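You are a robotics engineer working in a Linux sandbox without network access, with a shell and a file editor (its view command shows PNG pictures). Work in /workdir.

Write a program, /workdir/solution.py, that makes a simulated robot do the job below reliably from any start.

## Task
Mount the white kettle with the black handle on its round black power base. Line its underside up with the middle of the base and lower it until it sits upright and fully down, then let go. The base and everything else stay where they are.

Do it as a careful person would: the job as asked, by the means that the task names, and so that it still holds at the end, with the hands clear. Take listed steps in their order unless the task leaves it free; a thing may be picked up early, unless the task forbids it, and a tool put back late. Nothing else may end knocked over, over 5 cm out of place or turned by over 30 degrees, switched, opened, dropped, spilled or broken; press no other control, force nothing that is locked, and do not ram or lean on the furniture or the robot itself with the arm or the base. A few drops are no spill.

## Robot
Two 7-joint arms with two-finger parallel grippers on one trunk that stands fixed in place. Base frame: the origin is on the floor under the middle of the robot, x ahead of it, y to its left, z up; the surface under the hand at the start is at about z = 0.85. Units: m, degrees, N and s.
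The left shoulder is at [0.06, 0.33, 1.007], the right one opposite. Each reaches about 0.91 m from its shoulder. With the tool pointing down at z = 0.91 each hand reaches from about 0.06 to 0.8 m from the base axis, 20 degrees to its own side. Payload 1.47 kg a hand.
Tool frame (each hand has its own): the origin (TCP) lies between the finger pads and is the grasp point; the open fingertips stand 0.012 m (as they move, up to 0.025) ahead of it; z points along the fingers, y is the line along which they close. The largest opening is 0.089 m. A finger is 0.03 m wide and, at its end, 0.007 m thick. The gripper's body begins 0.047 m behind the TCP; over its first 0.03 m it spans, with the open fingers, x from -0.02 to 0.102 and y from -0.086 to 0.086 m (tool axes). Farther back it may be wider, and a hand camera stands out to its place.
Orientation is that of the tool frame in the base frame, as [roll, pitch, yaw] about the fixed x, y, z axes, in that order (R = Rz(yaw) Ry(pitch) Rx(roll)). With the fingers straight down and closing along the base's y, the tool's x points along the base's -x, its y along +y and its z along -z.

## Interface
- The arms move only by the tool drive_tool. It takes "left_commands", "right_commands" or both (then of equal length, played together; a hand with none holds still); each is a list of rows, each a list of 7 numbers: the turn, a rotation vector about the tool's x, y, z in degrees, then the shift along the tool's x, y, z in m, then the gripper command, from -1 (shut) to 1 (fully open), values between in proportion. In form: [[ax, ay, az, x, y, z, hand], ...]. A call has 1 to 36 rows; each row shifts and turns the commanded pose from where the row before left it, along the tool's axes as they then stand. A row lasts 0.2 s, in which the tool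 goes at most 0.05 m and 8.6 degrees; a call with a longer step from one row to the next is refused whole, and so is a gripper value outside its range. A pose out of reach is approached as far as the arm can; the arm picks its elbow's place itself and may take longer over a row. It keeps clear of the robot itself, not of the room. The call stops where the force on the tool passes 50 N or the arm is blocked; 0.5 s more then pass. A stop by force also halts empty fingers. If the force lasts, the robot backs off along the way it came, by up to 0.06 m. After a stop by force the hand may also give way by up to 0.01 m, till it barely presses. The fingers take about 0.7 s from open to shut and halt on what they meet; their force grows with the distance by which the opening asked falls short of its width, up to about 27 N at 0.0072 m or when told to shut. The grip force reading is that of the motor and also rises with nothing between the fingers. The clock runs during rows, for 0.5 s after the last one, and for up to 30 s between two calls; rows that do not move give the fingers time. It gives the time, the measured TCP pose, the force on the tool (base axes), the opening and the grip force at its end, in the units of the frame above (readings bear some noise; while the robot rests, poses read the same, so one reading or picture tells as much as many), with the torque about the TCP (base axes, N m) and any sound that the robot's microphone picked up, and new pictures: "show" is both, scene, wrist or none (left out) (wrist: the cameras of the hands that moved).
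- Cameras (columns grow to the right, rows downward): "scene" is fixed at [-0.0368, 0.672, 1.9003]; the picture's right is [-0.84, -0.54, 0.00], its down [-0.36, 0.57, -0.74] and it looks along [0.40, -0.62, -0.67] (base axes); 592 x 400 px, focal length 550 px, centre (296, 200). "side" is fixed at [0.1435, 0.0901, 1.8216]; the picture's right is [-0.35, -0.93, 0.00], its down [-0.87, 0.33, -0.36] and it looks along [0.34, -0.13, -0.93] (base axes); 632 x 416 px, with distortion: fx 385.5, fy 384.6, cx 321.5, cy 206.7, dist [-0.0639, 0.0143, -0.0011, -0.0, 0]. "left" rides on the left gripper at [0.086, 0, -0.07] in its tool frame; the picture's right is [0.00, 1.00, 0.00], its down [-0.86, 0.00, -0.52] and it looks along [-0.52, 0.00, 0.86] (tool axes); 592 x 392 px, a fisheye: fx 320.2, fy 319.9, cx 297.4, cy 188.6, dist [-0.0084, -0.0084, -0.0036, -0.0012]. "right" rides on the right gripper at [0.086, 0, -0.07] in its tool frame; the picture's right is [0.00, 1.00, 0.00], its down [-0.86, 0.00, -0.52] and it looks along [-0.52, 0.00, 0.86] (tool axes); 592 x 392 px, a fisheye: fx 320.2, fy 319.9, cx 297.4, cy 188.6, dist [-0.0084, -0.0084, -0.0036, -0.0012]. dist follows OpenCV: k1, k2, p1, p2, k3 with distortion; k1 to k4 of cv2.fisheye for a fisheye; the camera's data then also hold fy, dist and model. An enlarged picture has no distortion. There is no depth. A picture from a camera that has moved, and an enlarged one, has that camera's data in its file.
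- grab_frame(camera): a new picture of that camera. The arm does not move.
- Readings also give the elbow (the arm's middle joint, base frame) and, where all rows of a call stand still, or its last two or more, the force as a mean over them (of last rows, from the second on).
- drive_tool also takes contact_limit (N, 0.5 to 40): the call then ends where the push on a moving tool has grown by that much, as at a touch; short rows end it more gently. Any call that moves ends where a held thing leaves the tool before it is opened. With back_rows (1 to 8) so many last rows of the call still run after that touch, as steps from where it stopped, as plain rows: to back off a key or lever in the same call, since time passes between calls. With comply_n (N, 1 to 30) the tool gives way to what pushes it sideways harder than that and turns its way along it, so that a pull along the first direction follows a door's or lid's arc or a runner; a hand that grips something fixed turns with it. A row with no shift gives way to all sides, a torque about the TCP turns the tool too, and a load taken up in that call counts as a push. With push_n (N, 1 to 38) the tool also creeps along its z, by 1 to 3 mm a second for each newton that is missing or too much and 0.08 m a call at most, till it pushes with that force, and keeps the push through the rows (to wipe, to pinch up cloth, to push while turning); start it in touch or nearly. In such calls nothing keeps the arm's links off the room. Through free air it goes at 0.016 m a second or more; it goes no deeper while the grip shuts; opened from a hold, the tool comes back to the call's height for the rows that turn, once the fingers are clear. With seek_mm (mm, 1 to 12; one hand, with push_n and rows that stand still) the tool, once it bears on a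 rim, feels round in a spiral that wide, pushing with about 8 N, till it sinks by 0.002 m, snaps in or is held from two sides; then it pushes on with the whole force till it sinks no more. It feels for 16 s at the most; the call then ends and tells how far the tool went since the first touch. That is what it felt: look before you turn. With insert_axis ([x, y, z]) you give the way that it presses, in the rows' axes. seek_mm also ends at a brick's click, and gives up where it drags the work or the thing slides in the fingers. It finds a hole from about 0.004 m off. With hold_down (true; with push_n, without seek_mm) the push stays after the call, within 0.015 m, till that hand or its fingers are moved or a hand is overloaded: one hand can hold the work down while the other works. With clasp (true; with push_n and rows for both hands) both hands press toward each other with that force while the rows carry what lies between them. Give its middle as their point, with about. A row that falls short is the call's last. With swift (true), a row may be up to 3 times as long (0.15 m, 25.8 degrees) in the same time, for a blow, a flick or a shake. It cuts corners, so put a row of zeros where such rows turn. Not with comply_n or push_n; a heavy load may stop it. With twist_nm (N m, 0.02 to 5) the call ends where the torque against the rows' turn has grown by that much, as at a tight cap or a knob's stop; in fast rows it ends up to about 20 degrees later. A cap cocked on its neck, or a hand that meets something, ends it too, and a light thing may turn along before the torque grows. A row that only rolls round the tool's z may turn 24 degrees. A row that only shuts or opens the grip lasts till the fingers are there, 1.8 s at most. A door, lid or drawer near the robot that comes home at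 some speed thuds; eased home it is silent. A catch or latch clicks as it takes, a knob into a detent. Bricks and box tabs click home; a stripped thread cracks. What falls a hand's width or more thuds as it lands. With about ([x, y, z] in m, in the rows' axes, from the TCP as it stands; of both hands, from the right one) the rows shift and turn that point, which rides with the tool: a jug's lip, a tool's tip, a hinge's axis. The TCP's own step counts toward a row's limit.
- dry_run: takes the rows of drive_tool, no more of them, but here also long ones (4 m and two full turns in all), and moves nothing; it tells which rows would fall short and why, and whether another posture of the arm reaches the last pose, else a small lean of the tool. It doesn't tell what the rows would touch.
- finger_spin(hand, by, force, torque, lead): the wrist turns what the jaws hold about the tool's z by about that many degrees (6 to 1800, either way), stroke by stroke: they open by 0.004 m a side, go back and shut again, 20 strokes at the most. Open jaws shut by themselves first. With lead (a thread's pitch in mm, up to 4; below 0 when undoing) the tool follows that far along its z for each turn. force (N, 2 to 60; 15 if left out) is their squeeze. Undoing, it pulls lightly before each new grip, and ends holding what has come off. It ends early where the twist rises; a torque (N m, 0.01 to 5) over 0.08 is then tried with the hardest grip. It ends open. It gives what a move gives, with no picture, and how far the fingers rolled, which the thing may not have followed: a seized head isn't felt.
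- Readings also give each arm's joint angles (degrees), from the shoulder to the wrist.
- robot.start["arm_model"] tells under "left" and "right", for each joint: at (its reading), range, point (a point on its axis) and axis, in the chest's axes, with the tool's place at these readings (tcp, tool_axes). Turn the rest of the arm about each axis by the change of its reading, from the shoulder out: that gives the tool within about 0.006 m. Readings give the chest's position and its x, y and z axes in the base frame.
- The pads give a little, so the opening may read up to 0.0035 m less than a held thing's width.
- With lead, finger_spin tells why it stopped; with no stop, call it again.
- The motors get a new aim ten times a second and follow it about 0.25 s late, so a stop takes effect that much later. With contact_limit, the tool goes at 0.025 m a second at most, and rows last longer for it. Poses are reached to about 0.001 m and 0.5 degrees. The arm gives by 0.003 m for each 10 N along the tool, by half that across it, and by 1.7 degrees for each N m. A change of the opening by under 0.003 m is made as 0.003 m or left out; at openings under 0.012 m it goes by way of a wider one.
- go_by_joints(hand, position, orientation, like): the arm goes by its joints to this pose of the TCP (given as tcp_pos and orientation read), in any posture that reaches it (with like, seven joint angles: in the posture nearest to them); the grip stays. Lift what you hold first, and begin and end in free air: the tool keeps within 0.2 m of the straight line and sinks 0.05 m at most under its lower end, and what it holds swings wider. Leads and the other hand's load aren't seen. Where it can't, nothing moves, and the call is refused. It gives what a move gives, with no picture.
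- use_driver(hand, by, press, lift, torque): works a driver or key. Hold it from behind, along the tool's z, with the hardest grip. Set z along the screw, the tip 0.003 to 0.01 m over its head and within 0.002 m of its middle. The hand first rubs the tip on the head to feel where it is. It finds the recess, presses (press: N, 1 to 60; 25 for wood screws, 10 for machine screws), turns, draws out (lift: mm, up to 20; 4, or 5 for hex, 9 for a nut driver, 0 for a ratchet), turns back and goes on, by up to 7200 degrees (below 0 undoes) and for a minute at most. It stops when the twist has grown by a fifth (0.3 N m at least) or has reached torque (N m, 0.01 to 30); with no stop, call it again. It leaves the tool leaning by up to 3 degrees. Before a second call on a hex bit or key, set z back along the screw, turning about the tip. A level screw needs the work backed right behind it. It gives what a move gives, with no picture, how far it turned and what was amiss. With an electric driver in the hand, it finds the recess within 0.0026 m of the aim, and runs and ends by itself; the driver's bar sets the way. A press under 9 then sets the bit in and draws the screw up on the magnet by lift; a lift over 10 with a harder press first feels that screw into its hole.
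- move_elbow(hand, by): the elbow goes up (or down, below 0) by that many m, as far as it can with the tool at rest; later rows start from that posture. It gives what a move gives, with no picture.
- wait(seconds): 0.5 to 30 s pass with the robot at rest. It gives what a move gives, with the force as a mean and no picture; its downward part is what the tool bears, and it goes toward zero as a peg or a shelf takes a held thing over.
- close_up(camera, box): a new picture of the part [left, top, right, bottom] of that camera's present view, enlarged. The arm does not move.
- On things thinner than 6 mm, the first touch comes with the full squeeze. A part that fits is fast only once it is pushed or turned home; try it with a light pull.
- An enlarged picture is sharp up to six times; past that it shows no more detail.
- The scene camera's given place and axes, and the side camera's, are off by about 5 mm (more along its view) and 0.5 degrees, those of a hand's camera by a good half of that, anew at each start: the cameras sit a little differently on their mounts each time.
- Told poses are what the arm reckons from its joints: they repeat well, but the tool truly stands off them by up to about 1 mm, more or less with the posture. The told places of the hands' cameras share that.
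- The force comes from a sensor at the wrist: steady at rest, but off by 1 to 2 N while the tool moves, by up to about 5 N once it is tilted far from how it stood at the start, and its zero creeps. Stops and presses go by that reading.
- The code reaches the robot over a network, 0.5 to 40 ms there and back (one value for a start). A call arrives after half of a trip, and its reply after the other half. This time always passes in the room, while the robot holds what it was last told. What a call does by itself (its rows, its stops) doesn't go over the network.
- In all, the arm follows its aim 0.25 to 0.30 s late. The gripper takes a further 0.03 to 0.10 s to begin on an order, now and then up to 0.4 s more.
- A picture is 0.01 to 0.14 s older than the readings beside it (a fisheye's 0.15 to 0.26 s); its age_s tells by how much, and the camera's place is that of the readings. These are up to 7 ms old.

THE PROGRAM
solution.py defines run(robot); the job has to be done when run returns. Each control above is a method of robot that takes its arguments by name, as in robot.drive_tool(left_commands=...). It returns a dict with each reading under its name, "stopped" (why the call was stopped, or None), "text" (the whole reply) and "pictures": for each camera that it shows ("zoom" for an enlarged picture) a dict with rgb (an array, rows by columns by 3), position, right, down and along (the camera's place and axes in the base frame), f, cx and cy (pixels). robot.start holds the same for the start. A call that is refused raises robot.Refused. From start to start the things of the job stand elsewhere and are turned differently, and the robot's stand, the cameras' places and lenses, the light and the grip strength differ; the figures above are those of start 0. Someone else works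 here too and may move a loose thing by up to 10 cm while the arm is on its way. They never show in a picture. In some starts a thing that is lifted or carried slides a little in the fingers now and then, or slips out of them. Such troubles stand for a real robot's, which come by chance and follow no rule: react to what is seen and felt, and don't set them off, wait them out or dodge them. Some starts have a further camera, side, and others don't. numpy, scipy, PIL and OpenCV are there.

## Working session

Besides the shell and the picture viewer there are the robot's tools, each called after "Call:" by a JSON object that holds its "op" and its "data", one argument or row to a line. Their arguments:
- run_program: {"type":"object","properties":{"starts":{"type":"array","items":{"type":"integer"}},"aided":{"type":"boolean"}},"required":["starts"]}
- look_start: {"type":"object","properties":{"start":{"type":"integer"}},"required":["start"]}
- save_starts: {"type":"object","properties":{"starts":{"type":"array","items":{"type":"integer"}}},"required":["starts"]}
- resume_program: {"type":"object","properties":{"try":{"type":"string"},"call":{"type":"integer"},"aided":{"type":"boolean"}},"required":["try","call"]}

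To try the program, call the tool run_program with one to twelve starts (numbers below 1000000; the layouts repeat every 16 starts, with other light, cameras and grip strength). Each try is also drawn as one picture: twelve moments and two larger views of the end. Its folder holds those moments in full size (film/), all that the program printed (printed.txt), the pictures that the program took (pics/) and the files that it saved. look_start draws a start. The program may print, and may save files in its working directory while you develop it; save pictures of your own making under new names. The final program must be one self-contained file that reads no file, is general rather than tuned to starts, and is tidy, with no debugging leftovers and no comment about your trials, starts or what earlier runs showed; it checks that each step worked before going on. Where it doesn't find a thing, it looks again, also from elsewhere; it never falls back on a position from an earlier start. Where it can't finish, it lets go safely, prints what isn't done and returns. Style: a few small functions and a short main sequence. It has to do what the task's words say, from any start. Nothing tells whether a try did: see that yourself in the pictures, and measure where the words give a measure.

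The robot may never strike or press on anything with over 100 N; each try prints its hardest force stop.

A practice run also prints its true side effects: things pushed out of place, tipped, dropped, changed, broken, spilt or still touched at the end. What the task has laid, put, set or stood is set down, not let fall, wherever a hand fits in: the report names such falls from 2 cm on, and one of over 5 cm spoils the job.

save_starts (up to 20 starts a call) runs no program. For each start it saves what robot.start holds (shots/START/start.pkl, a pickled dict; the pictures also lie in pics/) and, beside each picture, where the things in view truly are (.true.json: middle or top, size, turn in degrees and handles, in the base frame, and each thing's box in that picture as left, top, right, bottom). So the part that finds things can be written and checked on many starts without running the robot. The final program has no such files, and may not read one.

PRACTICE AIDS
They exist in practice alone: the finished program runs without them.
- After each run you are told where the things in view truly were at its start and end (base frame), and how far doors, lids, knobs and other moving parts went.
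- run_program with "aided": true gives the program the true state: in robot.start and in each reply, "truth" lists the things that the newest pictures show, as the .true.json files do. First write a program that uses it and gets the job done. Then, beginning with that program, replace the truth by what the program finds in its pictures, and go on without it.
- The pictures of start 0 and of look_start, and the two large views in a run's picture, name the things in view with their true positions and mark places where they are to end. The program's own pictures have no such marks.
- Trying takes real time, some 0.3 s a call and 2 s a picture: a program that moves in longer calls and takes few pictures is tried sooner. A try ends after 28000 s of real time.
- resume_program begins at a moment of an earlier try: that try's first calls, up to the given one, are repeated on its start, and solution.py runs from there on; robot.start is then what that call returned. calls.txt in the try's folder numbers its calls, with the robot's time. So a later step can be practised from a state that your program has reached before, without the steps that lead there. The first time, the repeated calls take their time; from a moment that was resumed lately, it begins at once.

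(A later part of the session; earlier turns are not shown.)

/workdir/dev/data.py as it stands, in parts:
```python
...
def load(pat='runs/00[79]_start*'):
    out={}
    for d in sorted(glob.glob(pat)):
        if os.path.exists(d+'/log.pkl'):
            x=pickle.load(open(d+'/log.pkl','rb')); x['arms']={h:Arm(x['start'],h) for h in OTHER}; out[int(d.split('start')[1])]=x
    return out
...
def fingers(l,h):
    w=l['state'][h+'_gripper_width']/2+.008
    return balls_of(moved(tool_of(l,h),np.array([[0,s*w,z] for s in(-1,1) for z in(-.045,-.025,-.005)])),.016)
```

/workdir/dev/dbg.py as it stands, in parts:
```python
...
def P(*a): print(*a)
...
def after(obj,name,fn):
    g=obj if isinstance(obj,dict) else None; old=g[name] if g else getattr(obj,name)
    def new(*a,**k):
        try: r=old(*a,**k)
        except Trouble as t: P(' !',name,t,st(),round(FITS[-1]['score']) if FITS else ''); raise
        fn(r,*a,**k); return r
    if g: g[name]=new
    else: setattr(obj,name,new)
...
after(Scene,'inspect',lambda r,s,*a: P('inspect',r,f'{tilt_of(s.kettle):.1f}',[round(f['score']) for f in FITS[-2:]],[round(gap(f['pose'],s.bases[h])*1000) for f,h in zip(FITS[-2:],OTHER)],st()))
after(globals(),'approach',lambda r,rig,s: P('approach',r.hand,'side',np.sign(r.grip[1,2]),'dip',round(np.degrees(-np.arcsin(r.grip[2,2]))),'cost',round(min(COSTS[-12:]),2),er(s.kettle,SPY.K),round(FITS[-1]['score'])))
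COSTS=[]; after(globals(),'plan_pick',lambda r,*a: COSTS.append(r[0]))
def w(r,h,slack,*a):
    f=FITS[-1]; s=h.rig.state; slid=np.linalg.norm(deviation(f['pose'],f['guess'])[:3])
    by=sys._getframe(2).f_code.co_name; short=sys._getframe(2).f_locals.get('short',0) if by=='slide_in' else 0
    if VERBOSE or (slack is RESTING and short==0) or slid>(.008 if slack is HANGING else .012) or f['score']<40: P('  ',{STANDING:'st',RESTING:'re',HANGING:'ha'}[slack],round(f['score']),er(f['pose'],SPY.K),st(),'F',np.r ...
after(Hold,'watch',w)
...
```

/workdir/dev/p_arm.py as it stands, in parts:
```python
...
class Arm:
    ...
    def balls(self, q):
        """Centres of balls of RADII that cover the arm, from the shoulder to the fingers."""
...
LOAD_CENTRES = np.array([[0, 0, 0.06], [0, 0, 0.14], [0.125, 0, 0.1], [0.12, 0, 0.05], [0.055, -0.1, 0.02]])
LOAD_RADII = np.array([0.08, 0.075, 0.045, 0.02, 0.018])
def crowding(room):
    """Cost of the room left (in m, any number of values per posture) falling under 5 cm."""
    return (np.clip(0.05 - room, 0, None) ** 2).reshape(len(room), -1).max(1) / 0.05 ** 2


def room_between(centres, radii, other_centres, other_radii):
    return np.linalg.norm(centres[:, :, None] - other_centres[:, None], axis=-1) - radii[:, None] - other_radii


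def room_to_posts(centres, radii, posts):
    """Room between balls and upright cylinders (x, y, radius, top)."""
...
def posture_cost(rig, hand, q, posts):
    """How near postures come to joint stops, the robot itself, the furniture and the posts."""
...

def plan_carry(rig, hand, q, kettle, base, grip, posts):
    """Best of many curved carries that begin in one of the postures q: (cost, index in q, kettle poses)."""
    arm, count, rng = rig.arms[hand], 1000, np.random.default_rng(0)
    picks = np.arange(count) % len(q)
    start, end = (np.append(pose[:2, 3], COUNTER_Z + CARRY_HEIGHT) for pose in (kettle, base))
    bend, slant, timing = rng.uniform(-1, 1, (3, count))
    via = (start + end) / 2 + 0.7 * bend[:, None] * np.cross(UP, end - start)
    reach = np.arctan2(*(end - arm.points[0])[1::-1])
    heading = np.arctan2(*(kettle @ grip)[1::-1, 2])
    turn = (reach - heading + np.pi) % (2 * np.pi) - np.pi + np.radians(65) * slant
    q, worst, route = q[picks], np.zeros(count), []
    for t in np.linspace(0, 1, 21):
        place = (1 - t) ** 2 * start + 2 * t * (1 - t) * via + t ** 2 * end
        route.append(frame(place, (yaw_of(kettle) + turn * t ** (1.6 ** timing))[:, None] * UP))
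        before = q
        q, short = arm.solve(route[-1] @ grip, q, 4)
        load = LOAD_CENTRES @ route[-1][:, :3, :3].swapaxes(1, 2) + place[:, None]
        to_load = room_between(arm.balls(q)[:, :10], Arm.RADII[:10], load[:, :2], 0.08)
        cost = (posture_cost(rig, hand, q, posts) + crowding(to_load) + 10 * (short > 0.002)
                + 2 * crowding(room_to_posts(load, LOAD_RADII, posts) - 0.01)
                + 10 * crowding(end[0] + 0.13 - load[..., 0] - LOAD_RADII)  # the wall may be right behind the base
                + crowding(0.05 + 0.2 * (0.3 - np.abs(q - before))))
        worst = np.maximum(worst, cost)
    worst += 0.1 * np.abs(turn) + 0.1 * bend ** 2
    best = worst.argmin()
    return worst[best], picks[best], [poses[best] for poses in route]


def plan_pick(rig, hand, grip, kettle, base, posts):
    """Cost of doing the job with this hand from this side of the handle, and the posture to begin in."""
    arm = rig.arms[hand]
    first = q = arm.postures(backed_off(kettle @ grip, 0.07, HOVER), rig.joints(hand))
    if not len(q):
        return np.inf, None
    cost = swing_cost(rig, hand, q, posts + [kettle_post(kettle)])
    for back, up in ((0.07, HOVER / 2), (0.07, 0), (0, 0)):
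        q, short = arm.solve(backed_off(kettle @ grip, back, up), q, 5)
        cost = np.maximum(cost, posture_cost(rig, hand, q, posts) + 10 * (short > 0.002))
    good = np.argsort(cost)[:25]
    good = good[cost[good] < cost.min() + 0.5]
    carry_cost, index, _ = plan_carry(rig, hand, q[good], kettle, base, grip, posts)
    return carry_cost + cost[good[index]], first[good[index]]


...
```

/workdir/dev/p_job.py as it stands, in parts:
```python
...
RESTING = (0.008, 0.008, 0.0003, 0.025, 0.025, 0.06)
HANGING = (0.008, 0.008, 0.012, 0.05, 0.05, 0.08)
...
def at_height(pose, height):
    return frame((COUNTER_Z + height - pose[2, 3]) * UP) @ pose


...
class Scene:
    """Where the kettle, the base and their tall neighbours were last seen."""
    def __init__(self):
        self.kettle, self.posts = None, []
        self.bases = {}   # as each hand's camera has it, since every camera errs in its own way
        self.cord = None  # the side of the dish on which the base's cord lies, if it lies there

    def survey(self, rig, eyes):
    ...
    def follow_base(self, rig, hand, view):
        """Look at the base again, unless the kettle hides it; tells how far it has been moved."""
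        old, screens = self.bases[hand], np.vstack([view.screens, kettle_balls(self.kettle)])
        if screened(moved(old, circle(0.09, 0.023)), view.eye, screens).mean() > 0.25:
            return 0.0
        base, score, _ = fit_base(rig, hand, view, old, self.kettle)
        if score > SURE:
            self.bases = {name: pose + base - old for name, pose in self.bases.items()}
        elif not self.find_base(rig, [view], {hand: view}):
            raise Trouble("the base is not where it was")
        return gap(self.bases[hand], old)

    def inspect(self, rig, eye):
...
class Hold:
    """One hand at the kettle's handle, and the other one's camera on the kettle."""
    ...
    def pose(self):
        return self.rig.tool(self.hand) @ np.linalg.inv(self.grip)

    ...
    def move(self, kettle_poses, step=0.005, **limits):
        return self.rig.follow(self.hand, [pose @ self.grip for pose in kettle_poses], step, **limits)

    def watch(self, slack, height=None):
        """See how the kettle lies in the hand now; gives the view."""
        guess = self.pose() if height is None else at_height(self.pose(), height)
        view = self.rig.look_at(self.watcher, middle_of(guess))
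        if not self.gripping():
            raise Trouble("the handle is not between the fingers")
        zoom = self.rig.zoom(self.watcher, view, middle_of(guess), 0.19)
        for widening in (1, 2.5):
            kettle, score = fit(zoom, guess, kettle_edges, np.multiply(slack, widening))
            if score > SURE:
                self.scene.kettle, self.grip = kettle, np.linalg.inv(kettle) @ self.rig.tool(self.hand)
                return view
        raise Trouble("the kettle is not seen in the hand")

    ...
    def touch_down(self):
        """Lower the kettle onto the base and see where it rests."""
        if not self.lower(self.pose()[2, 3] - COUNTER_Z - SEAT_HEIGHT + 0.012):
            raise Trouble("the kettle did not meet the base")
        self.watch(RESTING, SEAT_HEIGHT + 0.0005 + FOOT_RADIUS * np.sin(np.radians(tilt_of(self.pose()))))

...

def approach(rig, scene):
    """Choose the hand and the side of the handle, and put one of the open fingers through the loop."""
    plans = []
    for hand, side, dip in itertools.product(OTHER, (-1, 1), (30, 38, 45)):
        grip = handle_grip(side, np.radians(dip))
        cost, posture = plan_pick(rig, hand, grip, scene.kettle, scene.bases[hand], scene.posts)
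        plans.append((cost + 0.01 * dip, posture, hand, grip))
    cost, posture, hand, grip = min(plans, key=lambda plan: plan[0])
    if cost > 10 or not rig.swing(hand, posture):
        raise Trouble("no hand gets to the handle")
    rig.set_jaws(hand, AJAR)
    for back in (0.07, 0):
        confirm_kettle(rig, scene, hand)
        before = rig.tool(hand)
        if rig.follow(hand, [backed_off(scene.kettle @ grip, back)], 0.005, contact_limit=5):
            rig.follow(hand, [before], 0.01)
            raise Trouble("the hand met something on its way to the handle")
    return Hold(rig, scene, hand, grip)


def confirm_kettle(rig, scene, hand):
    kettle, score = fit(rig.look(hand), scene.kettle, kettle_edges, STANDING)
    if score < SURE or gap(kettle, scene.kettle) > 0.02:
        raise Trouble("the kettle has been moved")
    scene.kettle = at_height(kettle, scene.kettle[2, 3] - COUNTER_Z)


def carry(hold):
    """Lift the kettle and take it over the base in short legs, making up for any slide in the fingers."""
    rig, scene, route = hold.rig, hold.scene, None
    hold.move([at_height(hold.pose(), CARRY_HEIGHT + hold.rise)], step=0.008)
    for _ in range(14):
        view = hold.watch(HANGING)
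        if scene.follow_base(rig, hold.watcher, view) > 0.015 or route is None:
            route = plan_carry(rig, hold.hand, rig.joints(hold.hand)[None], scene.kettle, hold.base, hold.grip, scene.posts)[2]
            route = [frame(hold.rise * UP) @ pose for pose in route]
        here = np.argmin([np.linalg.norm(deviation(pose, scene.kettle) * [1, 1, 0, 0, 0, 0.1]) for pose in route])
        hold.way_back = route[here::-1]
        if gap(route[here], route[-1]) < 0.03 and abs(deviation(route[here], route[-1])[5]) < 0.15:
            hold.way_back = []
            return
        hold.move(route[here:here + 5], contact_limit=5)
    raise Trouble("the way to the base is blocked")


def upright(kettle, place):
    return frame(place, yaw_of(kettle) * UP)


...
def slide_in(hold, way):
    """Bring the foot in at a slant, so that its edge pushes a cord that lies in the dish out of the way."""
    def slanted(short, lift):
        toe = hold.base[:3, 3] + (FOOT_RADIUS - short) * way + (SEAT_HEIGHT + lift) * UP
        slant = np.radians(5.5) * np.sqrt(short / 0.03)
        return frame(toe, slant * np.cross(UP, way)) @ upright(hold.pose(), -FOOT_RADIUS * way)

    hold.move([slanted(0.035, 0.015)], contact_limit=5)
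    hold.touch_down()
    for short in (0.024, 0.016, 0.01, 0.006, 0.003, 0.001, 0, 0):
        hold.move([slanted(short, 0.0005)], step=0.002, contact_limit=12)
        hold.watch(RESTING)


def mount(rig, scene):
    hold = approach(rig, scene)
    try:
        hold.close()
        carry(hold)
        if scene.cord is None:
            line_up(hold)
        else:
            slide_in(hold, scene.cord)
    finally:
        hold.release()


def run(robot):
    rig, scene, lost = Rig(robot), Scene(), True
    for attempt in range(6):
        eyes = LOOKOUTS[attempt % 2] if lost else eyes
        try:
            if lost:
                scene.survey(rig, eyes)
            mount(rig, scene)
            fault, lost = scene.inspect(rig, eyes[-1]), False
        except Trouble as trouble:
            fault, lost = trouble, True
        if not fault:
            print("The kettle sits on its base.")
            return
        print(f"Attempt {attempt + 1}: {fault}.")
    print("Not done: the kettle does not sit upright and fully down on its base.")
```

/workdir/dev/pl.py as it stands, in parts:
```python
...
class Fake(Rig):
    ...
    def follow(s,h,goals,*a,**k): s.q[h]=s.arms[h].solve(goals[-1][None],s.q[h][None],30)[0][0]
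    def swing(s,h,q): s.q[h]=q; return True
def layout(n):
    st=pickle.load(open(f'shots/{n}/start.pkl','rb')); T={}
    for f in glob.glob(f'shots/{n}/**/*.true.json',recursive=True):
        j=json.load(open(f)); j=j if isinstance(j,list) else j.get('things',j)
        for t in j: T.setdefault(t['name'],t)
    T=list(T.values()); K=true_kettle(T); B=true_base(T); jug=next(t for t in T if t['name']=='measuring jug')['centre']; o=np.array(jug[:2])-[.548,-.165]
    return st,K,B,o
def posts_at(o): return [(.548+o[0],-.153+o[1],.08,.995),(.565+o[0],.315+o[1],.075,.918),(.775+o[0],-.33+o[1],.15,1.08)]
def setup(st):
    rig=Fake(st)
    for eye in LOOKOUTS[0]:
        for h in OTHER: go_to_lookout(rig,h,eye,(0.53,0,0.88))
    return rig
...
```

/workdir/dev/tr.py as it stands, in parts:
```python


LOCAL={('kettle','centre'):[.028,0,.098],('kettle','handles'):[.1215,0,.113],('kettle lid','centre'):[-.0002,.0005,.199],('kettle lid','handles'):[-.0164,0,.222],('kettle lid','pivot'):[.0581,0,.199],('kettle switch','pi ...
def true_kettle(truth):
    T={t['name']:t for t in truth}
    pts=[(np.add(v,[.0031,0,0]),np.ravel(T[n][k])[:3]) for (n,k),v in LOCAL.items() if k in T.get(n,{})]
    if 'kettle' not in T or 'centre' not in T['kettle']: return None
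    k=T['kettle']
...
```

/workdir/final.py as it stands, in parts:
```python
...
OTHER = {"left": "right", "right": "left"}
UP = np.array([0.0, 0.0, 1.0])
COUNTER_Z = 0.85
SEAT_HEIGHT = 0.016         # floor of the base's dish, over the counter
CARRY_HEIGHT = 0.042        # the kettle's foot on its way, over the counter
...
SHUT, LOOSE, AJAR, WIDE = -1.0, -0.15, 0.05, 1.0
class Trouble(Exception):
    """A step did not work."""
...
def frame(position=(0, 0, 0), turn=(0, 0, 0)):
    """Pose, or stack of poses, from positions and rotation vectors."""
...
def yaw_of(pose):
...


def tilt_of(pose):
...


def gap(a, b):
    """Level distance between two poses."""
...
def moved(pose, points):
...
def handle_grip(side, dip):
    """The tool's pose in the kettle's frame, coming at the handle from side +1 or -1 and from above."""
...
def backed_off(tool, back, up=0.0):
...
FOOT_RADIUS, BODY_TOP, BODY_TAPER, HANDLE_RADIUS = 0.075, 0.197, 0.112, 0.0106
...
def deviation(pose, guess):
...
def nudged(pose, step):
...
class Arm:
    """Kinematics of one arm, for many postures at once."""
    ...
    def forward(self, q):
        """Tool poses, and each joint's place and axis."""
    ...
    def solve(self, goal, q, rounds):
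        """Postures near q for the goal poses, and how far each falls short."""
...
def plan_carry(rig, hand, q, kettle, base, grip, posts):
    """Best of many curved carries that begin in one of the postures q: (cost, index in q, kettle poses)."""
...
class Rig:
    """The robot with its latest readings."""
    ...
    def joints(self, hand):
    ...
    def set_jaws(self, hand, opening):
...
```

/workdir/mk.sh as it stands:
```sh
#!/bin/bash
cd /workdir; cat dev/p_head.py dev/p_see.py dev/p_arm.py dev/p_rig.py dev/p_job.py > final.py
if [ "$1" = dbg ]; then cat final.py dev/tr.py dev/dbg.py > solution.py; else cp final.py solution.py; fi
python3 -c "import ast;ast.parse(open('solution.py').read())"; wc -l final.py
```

```bash
cd /workdir && cat > dev/ik.py <<'E'
exec(open('dev/pl.py').read().split("if __name__")[0])
np.set_printoptions(precision=0)
for d in sys.argv[1:]:
    L=pickle.load(open(f'runs/{d}/log.pkl','rb')); st=layout(int(d.split('start')[1])%16)[0]; q=None
    for l in L:
        if l['name']!='drive_tool' or 'look_at' in l['by']: continue
        h='left' if 'left_commands' in l['args'] else 'right'; arm=Arm(st,h); real=np.radians(l[h+'_joint angles'])[None]
        if 'carry' not in l['by']: q=real; prev=arm.forward(real)[0][0]; continue
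        T=arm.forward(real)[0][0]; dv=deviation(T,prev)
        for t in np.linspace(0,1,9)[1:]: q=arm.solve(nudged(prev,dv*t)[None],q,4)[0]
        prev=T; e=arm.forward(q)[1][0,3]-arm.forward(real)[1][0,3]
        print(d[9:],h[0],'real',np.degrees(real[0]),'diff',np.degrees(q-real)[0],'elbow',e*1000)
E
python3 dev/ik.py 022_start28 022_start20 022_start27 022_start30 022_start9 022_start5 | awk 'NR<=7 || NR>15' | awk 'NR<=14 || NR%2==0'
```

```text
28 l real [ 92. -23. -17. 145. -67.  67. 117.] diff [-1.  0.  1.  0.  0. -0. -0.] elbow [-2. -1.  0.]
28 l real [ 87. -35. -34. 153. -88.  40.  98.] diff [-2.  1.  1.  0.  0. -1. -0.] elbow [-4. -3.  2.]
28 l real [ 90. -27. -57. 144. -99.  13.  84.] diff [-2.  2.  2. -0.  0. -2.  1.] elbow [-5. -8.  4.]
28 l real [ 142.  -15. -122.  117. -122.  -20.   97.] diff [ 3.  1. -4.  1.  5. -1. -5.] elbow [-3. -6.  2.]
28 l real [ 170.  -37. -144.   80. -149.  -38.  112.] diff [ 4.  2. -8.  1.  8. -2. -6.] elbow [ -4. -10.   4.]
28 l real [ 177.  -53. -140.   52. -165.  -50.  120.] diff [-2.  2. -8.  2.  9. -0. -5.] elbow [-3. 14.  7.]
28 l real [ 177.  -55. -139.   50. -167.  -51.  120.] diff [-2.  0. -0.  0.  0.  0. -0.] elbow [0. 7. 0.]
28 l real [ 82. -23. -11. 143. -57.  63. 109.] diff [-1.  0.  1.  0.  0. -0. -0.] elbow [-2. -1.  0.]
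28 l real [ 80. -32. -27. 150. -71.  37.  86.] diff [-1.  0.  1.  0.  1. -1. -0.] elbow [-3. -2.  1.]
28 l real [ 85. -26. -51. 145. -70.  13.  57.] diff [-1.  1.  1.  0.  1. -1. -1.] elbow [-3. -3.  1.]
28 l real [116. -43. -85. 132. -58.  18.  16.] diff [-1.  3. -0.  1.  5. -2. -3.] elbow [-7. -9. 10.]
28 l real [132. -62. -90. 111. -51.  36. -14.] diff [-0.  2. -1.  0.  3. -2. -2.] elbow [-4. -4. 10.]
28 l real [152. -72. -91.  77. -42.  56. -40.] diff [ 0.  1. -1.  0.  2. -1. -1.] elbow [-1. -1.  5.]
20 r real [ 47. -18.  13. 143.  78.  35. -97.] diff [ 0.  0. -0.  0. -0. -0.  0.] elbow [ 0. -0.  0.]
20 r real [ 38.   1.   5. 124.  72.  36. -95.] diff [ 1. -0. -1. -0.  0.  0. -0.] elbow [-0.  0. -0.]
20 r real [ 31.  25.   0.  93.  63.  37. -83.] diff [ 2.  0. -3. -0.  1.  1. -0.] elbow [-2.  3. -0.]
27 l real [-40.  70.  93.  90. -18.  92. -92.] diff [ 0.  0.  0. -0. -0.  0.  0.] elbow [ 0.  0. -1.]
27 l real [-54.  68.  89.  93. -19.  65. -76.] diff [ 0.  0.  0. -0. -0.  0.  0.] elbow [ 0.  0. -0.]
27 l real [-48.  39.  60. 104. -19.   9. -25.] diff [-0.  1.  0. -0. -2.  0.  2.] elbow [ 0.  2. -2.]
27 l real [ 38.  49. -36.  68. -20.  33.  60.] diff [-2. -1.  4. -0. -5.  1.  2.] elbow [2. 7. 3.]
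30 l real [   2.   -1.   11.  123.   54.   53. -104.] diff [-0. -0.  0. -0.  0.  0. -0.] elbow [-0. -0. -0.]
30 l real [ -0.   3.   8. 120.  57.  36. -90.] diff [-1.  0.  1.  0. -0. -0.  0.] elbow [ 0.  0. -0.]
30 l real [ 41.  24. -32. 105.   2.  11.  11.] diff [ 2.  1. -2. -0.  3.  0. -2.] elbow [-1. -5. -1.]
9 r real [ 98.  20. -27. 100. -48.  66. 112.] diff [ 0.  0. -1.  0.  0. -0. -0.] elbow [-1.  0. -0.]
9 r real [ 77.  34. -25.  85. -46.  39.  88.] diff [ 1.  0. -1.  0.  1. -0. -0.] elbow [-2.  1. -1.]
9 r real [ 33.  44.  12.  73. -28.  12.  25.] diff [ 0. -0. -0.  0.  0. -0. -0.] elbow [-0.  0.  0.]
5 l real [ -32.  -25.   29.  144.   69.   74. -120.] diff [ 1.  0. -1.  0. -0. -1.  0.] elbow [-0.  3.  1.]
5 l real [ -32.   -6.   33.  130.   74.   45. -108.] diff [-1. -0.  1. -0.  0.  0. -0.] elbow [ 0. -1. -0.]
5 l real [-17.  14.  43. 113.  98. -24. -95.] diff [ 85.  -2. -93.  11. -29.  17.  41.] elbow [-43. -71.   5.]
```

```bash
cd /workdir && cat > dev/ik2.py <<'E'
exec(open('dev/pl.py').read().split("if __name__")[0])
L=pickle.load(open(f'runs/022_start28/log.pkl','rb')); st,K,B,o=layout(12); rig=setup(st); h='left'; arm=rig.arms[h]
for i in (31,37,43,49,55,60):
    l=L[i]; q=np.radians(l[h+'_joint angles']); rig.q[h]=q; g=np.linalg.inv(l['K'])@rig.tool(h)
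    c,_,route=plan_carry(rig,h,q[None],l['K'],B,g,posts_at(o)); Q=[]
    for p in route: q=arm.solve(p@g,q[None],4)[0][0]; Q.append(q)
    J=[]
    for q in Q:
        tool, points, axes = arm.forward(q[None]); J.append(np.linalg.svd(np.concatenate([np.cross(axes, tool[:, None, :3, 3] - points), 0.3 * axes], 2)[0])[1][-1])
    print(i,round(c,2),round(np.degrees(yaw_of(route[-1]))),np.degrees(Q[-1]).round(),'maxstep',np.abs(np.diff(Q,axis=0)).max().round(2),'sv',np.min(J).round(3))
E
python3 dev/ik2.py
```

```text
31 0.72 -115 [ 25.  41.   7.  77. -26.  10.  27.] maxstep 0.16 sv 0.04
37 0.6 -112 [ 29.  43.   2.  75. -26.  11.  31.] maxstep 0.22 sv 0.023
43 0.36 -129 [ 165.  -57. -116.   81.  -74.   24.   31.] maxstep 0.28 sv 0.015
49 11.0 -139 [ 175.  -50. -149.   50. -175.  -37.  149.] maxstep 0.1 sv 0.025
55 11.01 -146 [ 175.  -54. -143.   46. -175.  -43.  139.] maxstep 0.06 sv 0.031
60 11.03 -141 [ 175.  -51. -147.   50. -175.  -38.  146.] maxstep 0.05 sv 0.034
```

```bash
cd /workdir && python3 - <<'E'
s=open('dev/p_arm.py').read()
a=s.index('def plan_carry'); b=s.index('def plan_pick')
s=s[:a]+'''def curved_routes(arm, kettle, base, grip, shapes):
    """Kettle poses (step, route) to the base for random bends, final headings and timings of the turn; their effort."""
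    bend, slant, timing = shapes
    start, end = (np.append(pose[:2, 3], COUNTER_Z + CARRY_HEIGHT) for pose in (kettle, base))
    via = (start + end) / 2 + 0.7 * bend[:, None] * np.cross(UP, end - start)
    reach = np.arctan2(*(end - arm.points[0])[1::-1])
    heading = np.arctan2(*(kettle @ grip)[1::-1, 2])
    turn = (reach - heading + np.pi) % (2 * np.pi) - np.pi + np.radians(65) * slant
    routes = [frame((1 - t) ** 2 * start + 2 * t * (1 - t) * via + t ** 2 * end,
                    (yaw_of(kettle) + turn * t ** (1.6 ** timing))[:, None] * UP) for t in np.linspace(0, 1, 21)]
    return np.array(routes), 0.1 * np.abs(turn) + 0.1 * bend ** 2


def route_cost(rig, hand, q, routes, grip, posts):
    """The worst that the arm and its load meet on each route."""
    arm, worst = rig.arms[hand], np.zeros(len(q))
    wall = routes[-1, 0, 0, 3] + 0.08  # it may stand right behind the base
    for poses in routes:
        before = q
        q, short = arm.solve(poses @ grip, q, 4)
        load = LOAD_CENTRES @ poses[:, :3, :3].swapaxes(1, 2) + poses[:, None, :3, 3]
        to_load = room_between(arm.balls(q)[:, :10], Arm.RADII[:10], load[:, :2], 0.08)
        cost = (posture_cost(rig, hand, q, posts) + crowding(to_load) + 10 * (short > 0.002)
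                + 2 * crowding(room_to_posts(load, LOAD_RADII, posts) - 0.01)
                + 10 * crowding(0.05 + wall - load[..., 0] - LOAD_RADII)
                + crowding(0.1 - 0.25 * np.abs(q - before)))
        worst = np.maximum(worst, cost)
    return worst


def plan_carry(rig, hand, q, kettle, base, grip, posts):
    """The carry from one of the postures q that best bears small errors: (cost, index in q, kettle poses)."""
    rng = np.random.default_rng(0)
    routes, effort = curved_routes(rig.arms[hand], kettle, base, grip, rng.uniform(-1, 1, (3, 800)))
    picks = np.arange(len(effort)) % len(q)
    good = np.argsort(route_cost(rig, hand, q[picks], routes, grip, posts) + effort)[:30]
    trials = good.repeat(10)
    shaken = grip @ frame(*rng.normal(0, [[[0.004]], [[0.025]]], (2, len(trials), 3)))
    costs = route_cost(rig, hand, q[picks[trials]], routes[:, trials], shaken, posts).reshape(-1, 10).mean(1) + effort[good]
    best = good[costs.argmin()]
    return costs.min(), picks[best], routes[:, best]


'''+s[b:]
open('dev/p_arm.py','w').write(s)

s=open('dev/p_job.py').read()
s=s.replace('''        self.cord = None  # the side of the dish on which the base's cord lies, if it lies there
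''','''        self.cord = None  # the side of the dish on which the base's cord lies, if it lies there
''')
s=s.replace('''    def watch(self, slack, height=None):
        """See how the kettle lies in the hand now; gives the view."""
        guess = self.pose() if height is None else at_height(self.pose(), height)
''','''    def watch(self, slack):
        """See how the kettle lies in the hand now; gives the view."""
        guess = self.pose()
        if slack is RESTING:
            guess = at_height(guess, SEAT_HEIGHT + FOOT_RADIUS * np.sin(np.radians(max(0, tilt_of(guess) - 0.7))))
''')
s=s.replace("self.watch(RESTING, SEAT_HEIGHT + 0.0005 + FOOT_RADIUS * np.sin(np.radians(tilt_of(self.pose()))))","self.watch(RESTING)")
a=s.index('def approach'); b=s.index('def confirm_kettle')
s=s[:a]+'''def choose_grip(rig, scene, tried):
    """The hand, grip and first posture with the most room all the way; grips that were tried count for less."""
    plans = []
    for choice in itertools.product(OTHER, (-1, 1), (30, 38, 45)):
        hand, side, dip = choice
        grip = handle_grip(side, np.radians(dip))
        cost, posture = plan_pick(rig, hand, grip, scene.kettle, scene.bases[hand], scene.posts)
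        plans.append((cost + 0.01 * dip + 0.3 * tried.count(choice), choice, grip, posture))
    cost, choice, grip, posture = min(plans, key=lambda plan: plan[0])
    if cost > 10:
        raise Trouble("no hand gets to the handle")
    tried.append(choice)
    return choice[0], grip, posture


def approach(rig, scene, hand, grip, posture):
    """Come down beside the handle and put one of the open fingers through its loop."""
    if not rig.swing(hand, posture):
        raise Trouble("the hand did not get over the handle")
    rig.set_jaws(hand, AJAR)
    for back in (0.07, 0):
        confirm_kettle(rig, scene, hand)
        before = rig.tool(hand)
        if rig.follow(hand, [backed_off(scene.kettle @ grip, back)], 0.005, contact_limit=5):
            rig.follow(hand, [before], 0.01)
            raise Trouble("the hand met something on its way to the handle")
    return Hold(rig, scene, hand, grip)


'''+s[b:]
s=s.replace('''def mount(rig, scene):
    hold = approach(rig, scene)''','''def mount(rig, scene, tried):
    hold = approach(rig, scene, *choose_grip(rig, scene, tried))''')
s=s.replace("rig, scene, lost = Rig(robot), Scene(), True","rig, scene, tried, lost = Rig(robot), Scene(), [], True").replace("mount(rig, scene)\n            fault","mount(rig, scene, tried)\n            fault")
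s=s.replace("np.sqrt(short / 0.03)","np.sqrt(max(short, 0) / 0.03)").replace("(0.024, 0.016, 0.01, 0.006, 0.003, 0.001, 0, 0)","(0.024, 0.016, 0.01, 0.006, 0.003, 0.001, -0.001, -0.002, -0.002)")
open('dev/p_job.py','w').write(s)
s=open('dev/dbg.py').read()
s=s.replace("lambda r,rig,s: P('approach'","lambda r,rig,s,*a: P('approach'").replace("slack is RESTING and short==0","slack is RESTING and short in(0,-.002)")
open('dev/dbg.py','w').write(s)
E
./mk.sh dbg; python3 dev/pl.py 0 1 2 3 4 5 6 8 > /tmp/a & python3 dev/pl.py 9 10 11 12 13 14 15 > /tmp/b; wait; cat /tmp/a /tmp/b; python3 dev/ik2.py
```

```text
841 final.py
0 [ 0.33 -0.05] 58 [0.81 0.05] [ 0.   -0.05] L-,L+,R-,R+ [0.54 1.46 0.63] [inf inf inf] [0.47 0.46 0.44] [2.08 0.64 0.68] 7.8
1 [0.3  0.08] -94 [0.74 0.03] [0. 0.] L-,L+,R-,R+ [ inf  inf 2.54] [1.61 0.97 0.31] [0.72 0.41 0.36] [1.88 1.14 0.74] 9.6
2 [0.42 0.13] -88 [0.74 0.03] [0. 0.] L-,L+,R-,R+ [inf inf inf] [0.64 0.79 0.46] [inf inf inf] [0.81 0.73 0.7 ] 7.1
3 [0.33 0.02] -101 [ 0.81 -0.02] [ 0.   -0.05] L-,L+,R-,R+ [inf inf inf] [0.91 0.56 0.38] [1.22 0.52 0.75] [0.94 0.67 0.64] 10.1
4 [0.36 0.15] -171 [0.83 0.06] [0.   0.05] L-,L+,R-,R+ [0.32 0.34 0.46] [ 1.98 11.57 12.76] [0.52 0.33 0.25] [inf inf inf] 9.7
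5 [0.3  0.14] 7 [0.74 0.08] [0.   0.05] L-,L+,R-,R+ [1.64 1.86 0.66] [1.08 1.01 0.61] [inf inf inf] [1.39 0.76 0.77] 9.8
6 [0.31 0.07] 83 [ 0.69 -0.04] [-0.05  0.  ] L-,L+,R-,R+ [7.82 2.61 1.52] [1.96 2.46 2.31] [0.9  0.36 0.29] [inf inf inf] 9.8
8 [0.24 0.08] 5 [0.77 0.05] [-0.05  0.05] L-,L+,R-,R+ [1.43 2.01 0.93] [1.75 1.12 1.16] [inf inf inf] [3.31 2.79 1.27] 8.3
9 [0.33 0.13] 77 [0.85 0.14] [0.   0.05] L-,L+,R-,R+ [ 5.65  7.4  10.69] [13.94  1.39  1.04] [3.88 2.02 5.69] [inf inf inf] 7.8
10 [0.31 0.07] 60 [0.82 0.01] [ 0.   -0.05] L-,L+,R-,R+ [ 2.58  4.03 11.82] [inf inf inf] [1.52 0.5  0.56] [2.43  inf  inf] 7.1
11 [0.39 0.16] -54 [0.9  0.08] [0.05 0.05] L-,L+,R-,R+ [2.89 1.05 1.19] [0.85 0.76 1.1 ] [inf inf inf] [ 2.02 12.18 12.55] 9.7
12 [0.32 0.15] -84 [0.81 0.02] [-0.05  0.  ] L-,L+,R-,R+ [4.18 2.22 1.3 ] [0.87 0.76 0.66] [inf inf inf] [0.91 0.75 0.82] 9.9
13 [0.25 0.11] 35 [0.69 0.08] [-0.05  0.05] L-,L+,R-,R+ [0.63 1.9  4.09] [1.31 0.71 0.9 ] [inf inf inf] [1.15 0.8  0.75] 9.9
14 [0.3  0.01] -18 [ 0.86 -0.  ] [0. 0.] L-,L+,R-,R+ [6.82 2.32 1.12] [inf inf inf] [inf inf inf] [2.99 2.6  1.29] 6.7
15 [0.42 0.08] 0 [0.84 0.04] [0.05 0.  ] L-,L+,R-,R+ [5.17 1.68 0.65] [inf inf inf] [inf inf inf] [2.58 1.03 0.61] 6.5
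31 0.64 -98 [ 39.  52. -12.  57. -25.  24.  47.] maxstep 0.2 sv 0.06
37 0.62 -158 [149. -73. -93.  88. -53.  38. -22.] maxstep 0.24 sv 0.019
43 0.38 -136 [ 160.  -59. -111.   85.  -68.   23.   17.] maxstep 0.25 sv 0.008
49 11.01 -138 [ 175.  -49. -150.   51. -175.  -36.  151.] maxstep 0.1 sv 0.025
55 11.02 -142 [ 175.  -52. -146.   48. -175.  -40.  144.] maxstep 0.06 sv 0.036
60 11.04 -140 [ 175.  -50. -147.   50. -175.  -38.  147.] maxstep 0.05 sv 0.036
```

```bash
cd /workdir && python3 - <<'E'
s=open('dev/p_arm.py').read()
s=s.replace('''    """The worst that the arm and its load meet on each route."""
    arm, worst = rig.arms[hand], np.zeros(len(q))
''','''    """How tight each route gets for the arm and its load, at the worst and on the whole."""
    arm, costs = rig.arms[hand], []
''').replace('''        cost = (posture_cost(rig, hand, q, posts) + crowding(to_load) + 10 * (short > 0.002)
                + 2 * crowding(room_to_posts(load, LOAD_RADII, posts) - 0.01)
                + 10 * crowding(0.05 + wall - load[..., 0] - LOAD_RADII)
                + crowding(0.1 - 0.25 * np.abs(q - before)))
        worst = np.maximum(worst, cost)
    return worst
''','''        costs.append(posture_cost(rig, hand, q, posts) + crowding(to_load) + 10 * (short > 0.002)
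                     + 2 * crowding(room_to_posts(load, LOAD_RADII, posts) - 0.01)
                     + 10 * crowding(0.05 + wall - load[..., 0] - LOAD_RADII)
                     + crowding(0.1 - 0.25 * np.abs(q - before)))
    return 0.7 * np.max(costs, 0) + 0.3 * np.mean(costs, 0)
''').replace("10 * (short > 0.002)","20 * (short > 0.002)")
open('dev/p_arm.py','w').write(s)
s=open('dev/p_job.py').read()
a=s.index('def carry'); b=s.index('def upright')
s=s[:a]+'''def carry(hold):
    """Lift the kettle and take it over the base in short legs, making up for any slide in the fingers."""
    rig, scene, hand = hold.rig, hold.scene, hold.hand
    hold.move([at_height(hold.pose(), CARRY_HEIGHT + hold.rise)], step=0.008)
    for _ in range(12):
        scene.follow_base(rig, hold.watcher, hold.watch(HANGING))
        cost, _, route = plan_carry(rig, hand, rig.joints(hand)[None], scene.kettle, hold.base, hold.grip, scene.posts)
        route = frame(hold.rise * UP) @ route
        away = np.array([np.linalg.norm(deviation(pose, route[0]) * [1, 1, 0, 0, 0, 0.15]) for pose in route])
        if away[-1] < 0.03:
            hold.way_back = []
            return
        if cost > 10:
            break
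        hold.way_back.insert(0, route[0])
        hold.move(route[np.maximum.accumulate(away) < 0.12], contact_limit=5)
    raise Trouble("the way to the base is blocked")


'''+s[b:]
s=s.replace('''        """Look at the base again, unless the kettle hides it; tells how far it has been moved."""''','''        """Look at the base again, unless the kettle hides it."""''').replace('''mean() > 0.25:
            return 0.0''','''mean() > 0.25:
            return''').replace('''        return gap(self.bases[hand], old)
''','')
open('dev/p_job.py','w').write(s)
s=open('dev/dbg.py').read()
s=s.replace("def w(r,h","CC=[]; after(globals(),'plan_carry',lambda r,rig,h,q,*a: sys._getframe(2).f_code.co_name=='carry' and CC.append(f'{r[0]:.1f}/{np.degrees(yaw_of(r[2][-1])):.0f}'))\nafter(globals(),'carry',lambda r,h: (P('carry',*CC),CC.clear()))\ndef w(r,h")
open('dev/dbg.py','w').write(s)
E
./mk.sh dbg
```

```text
840 final.py
```

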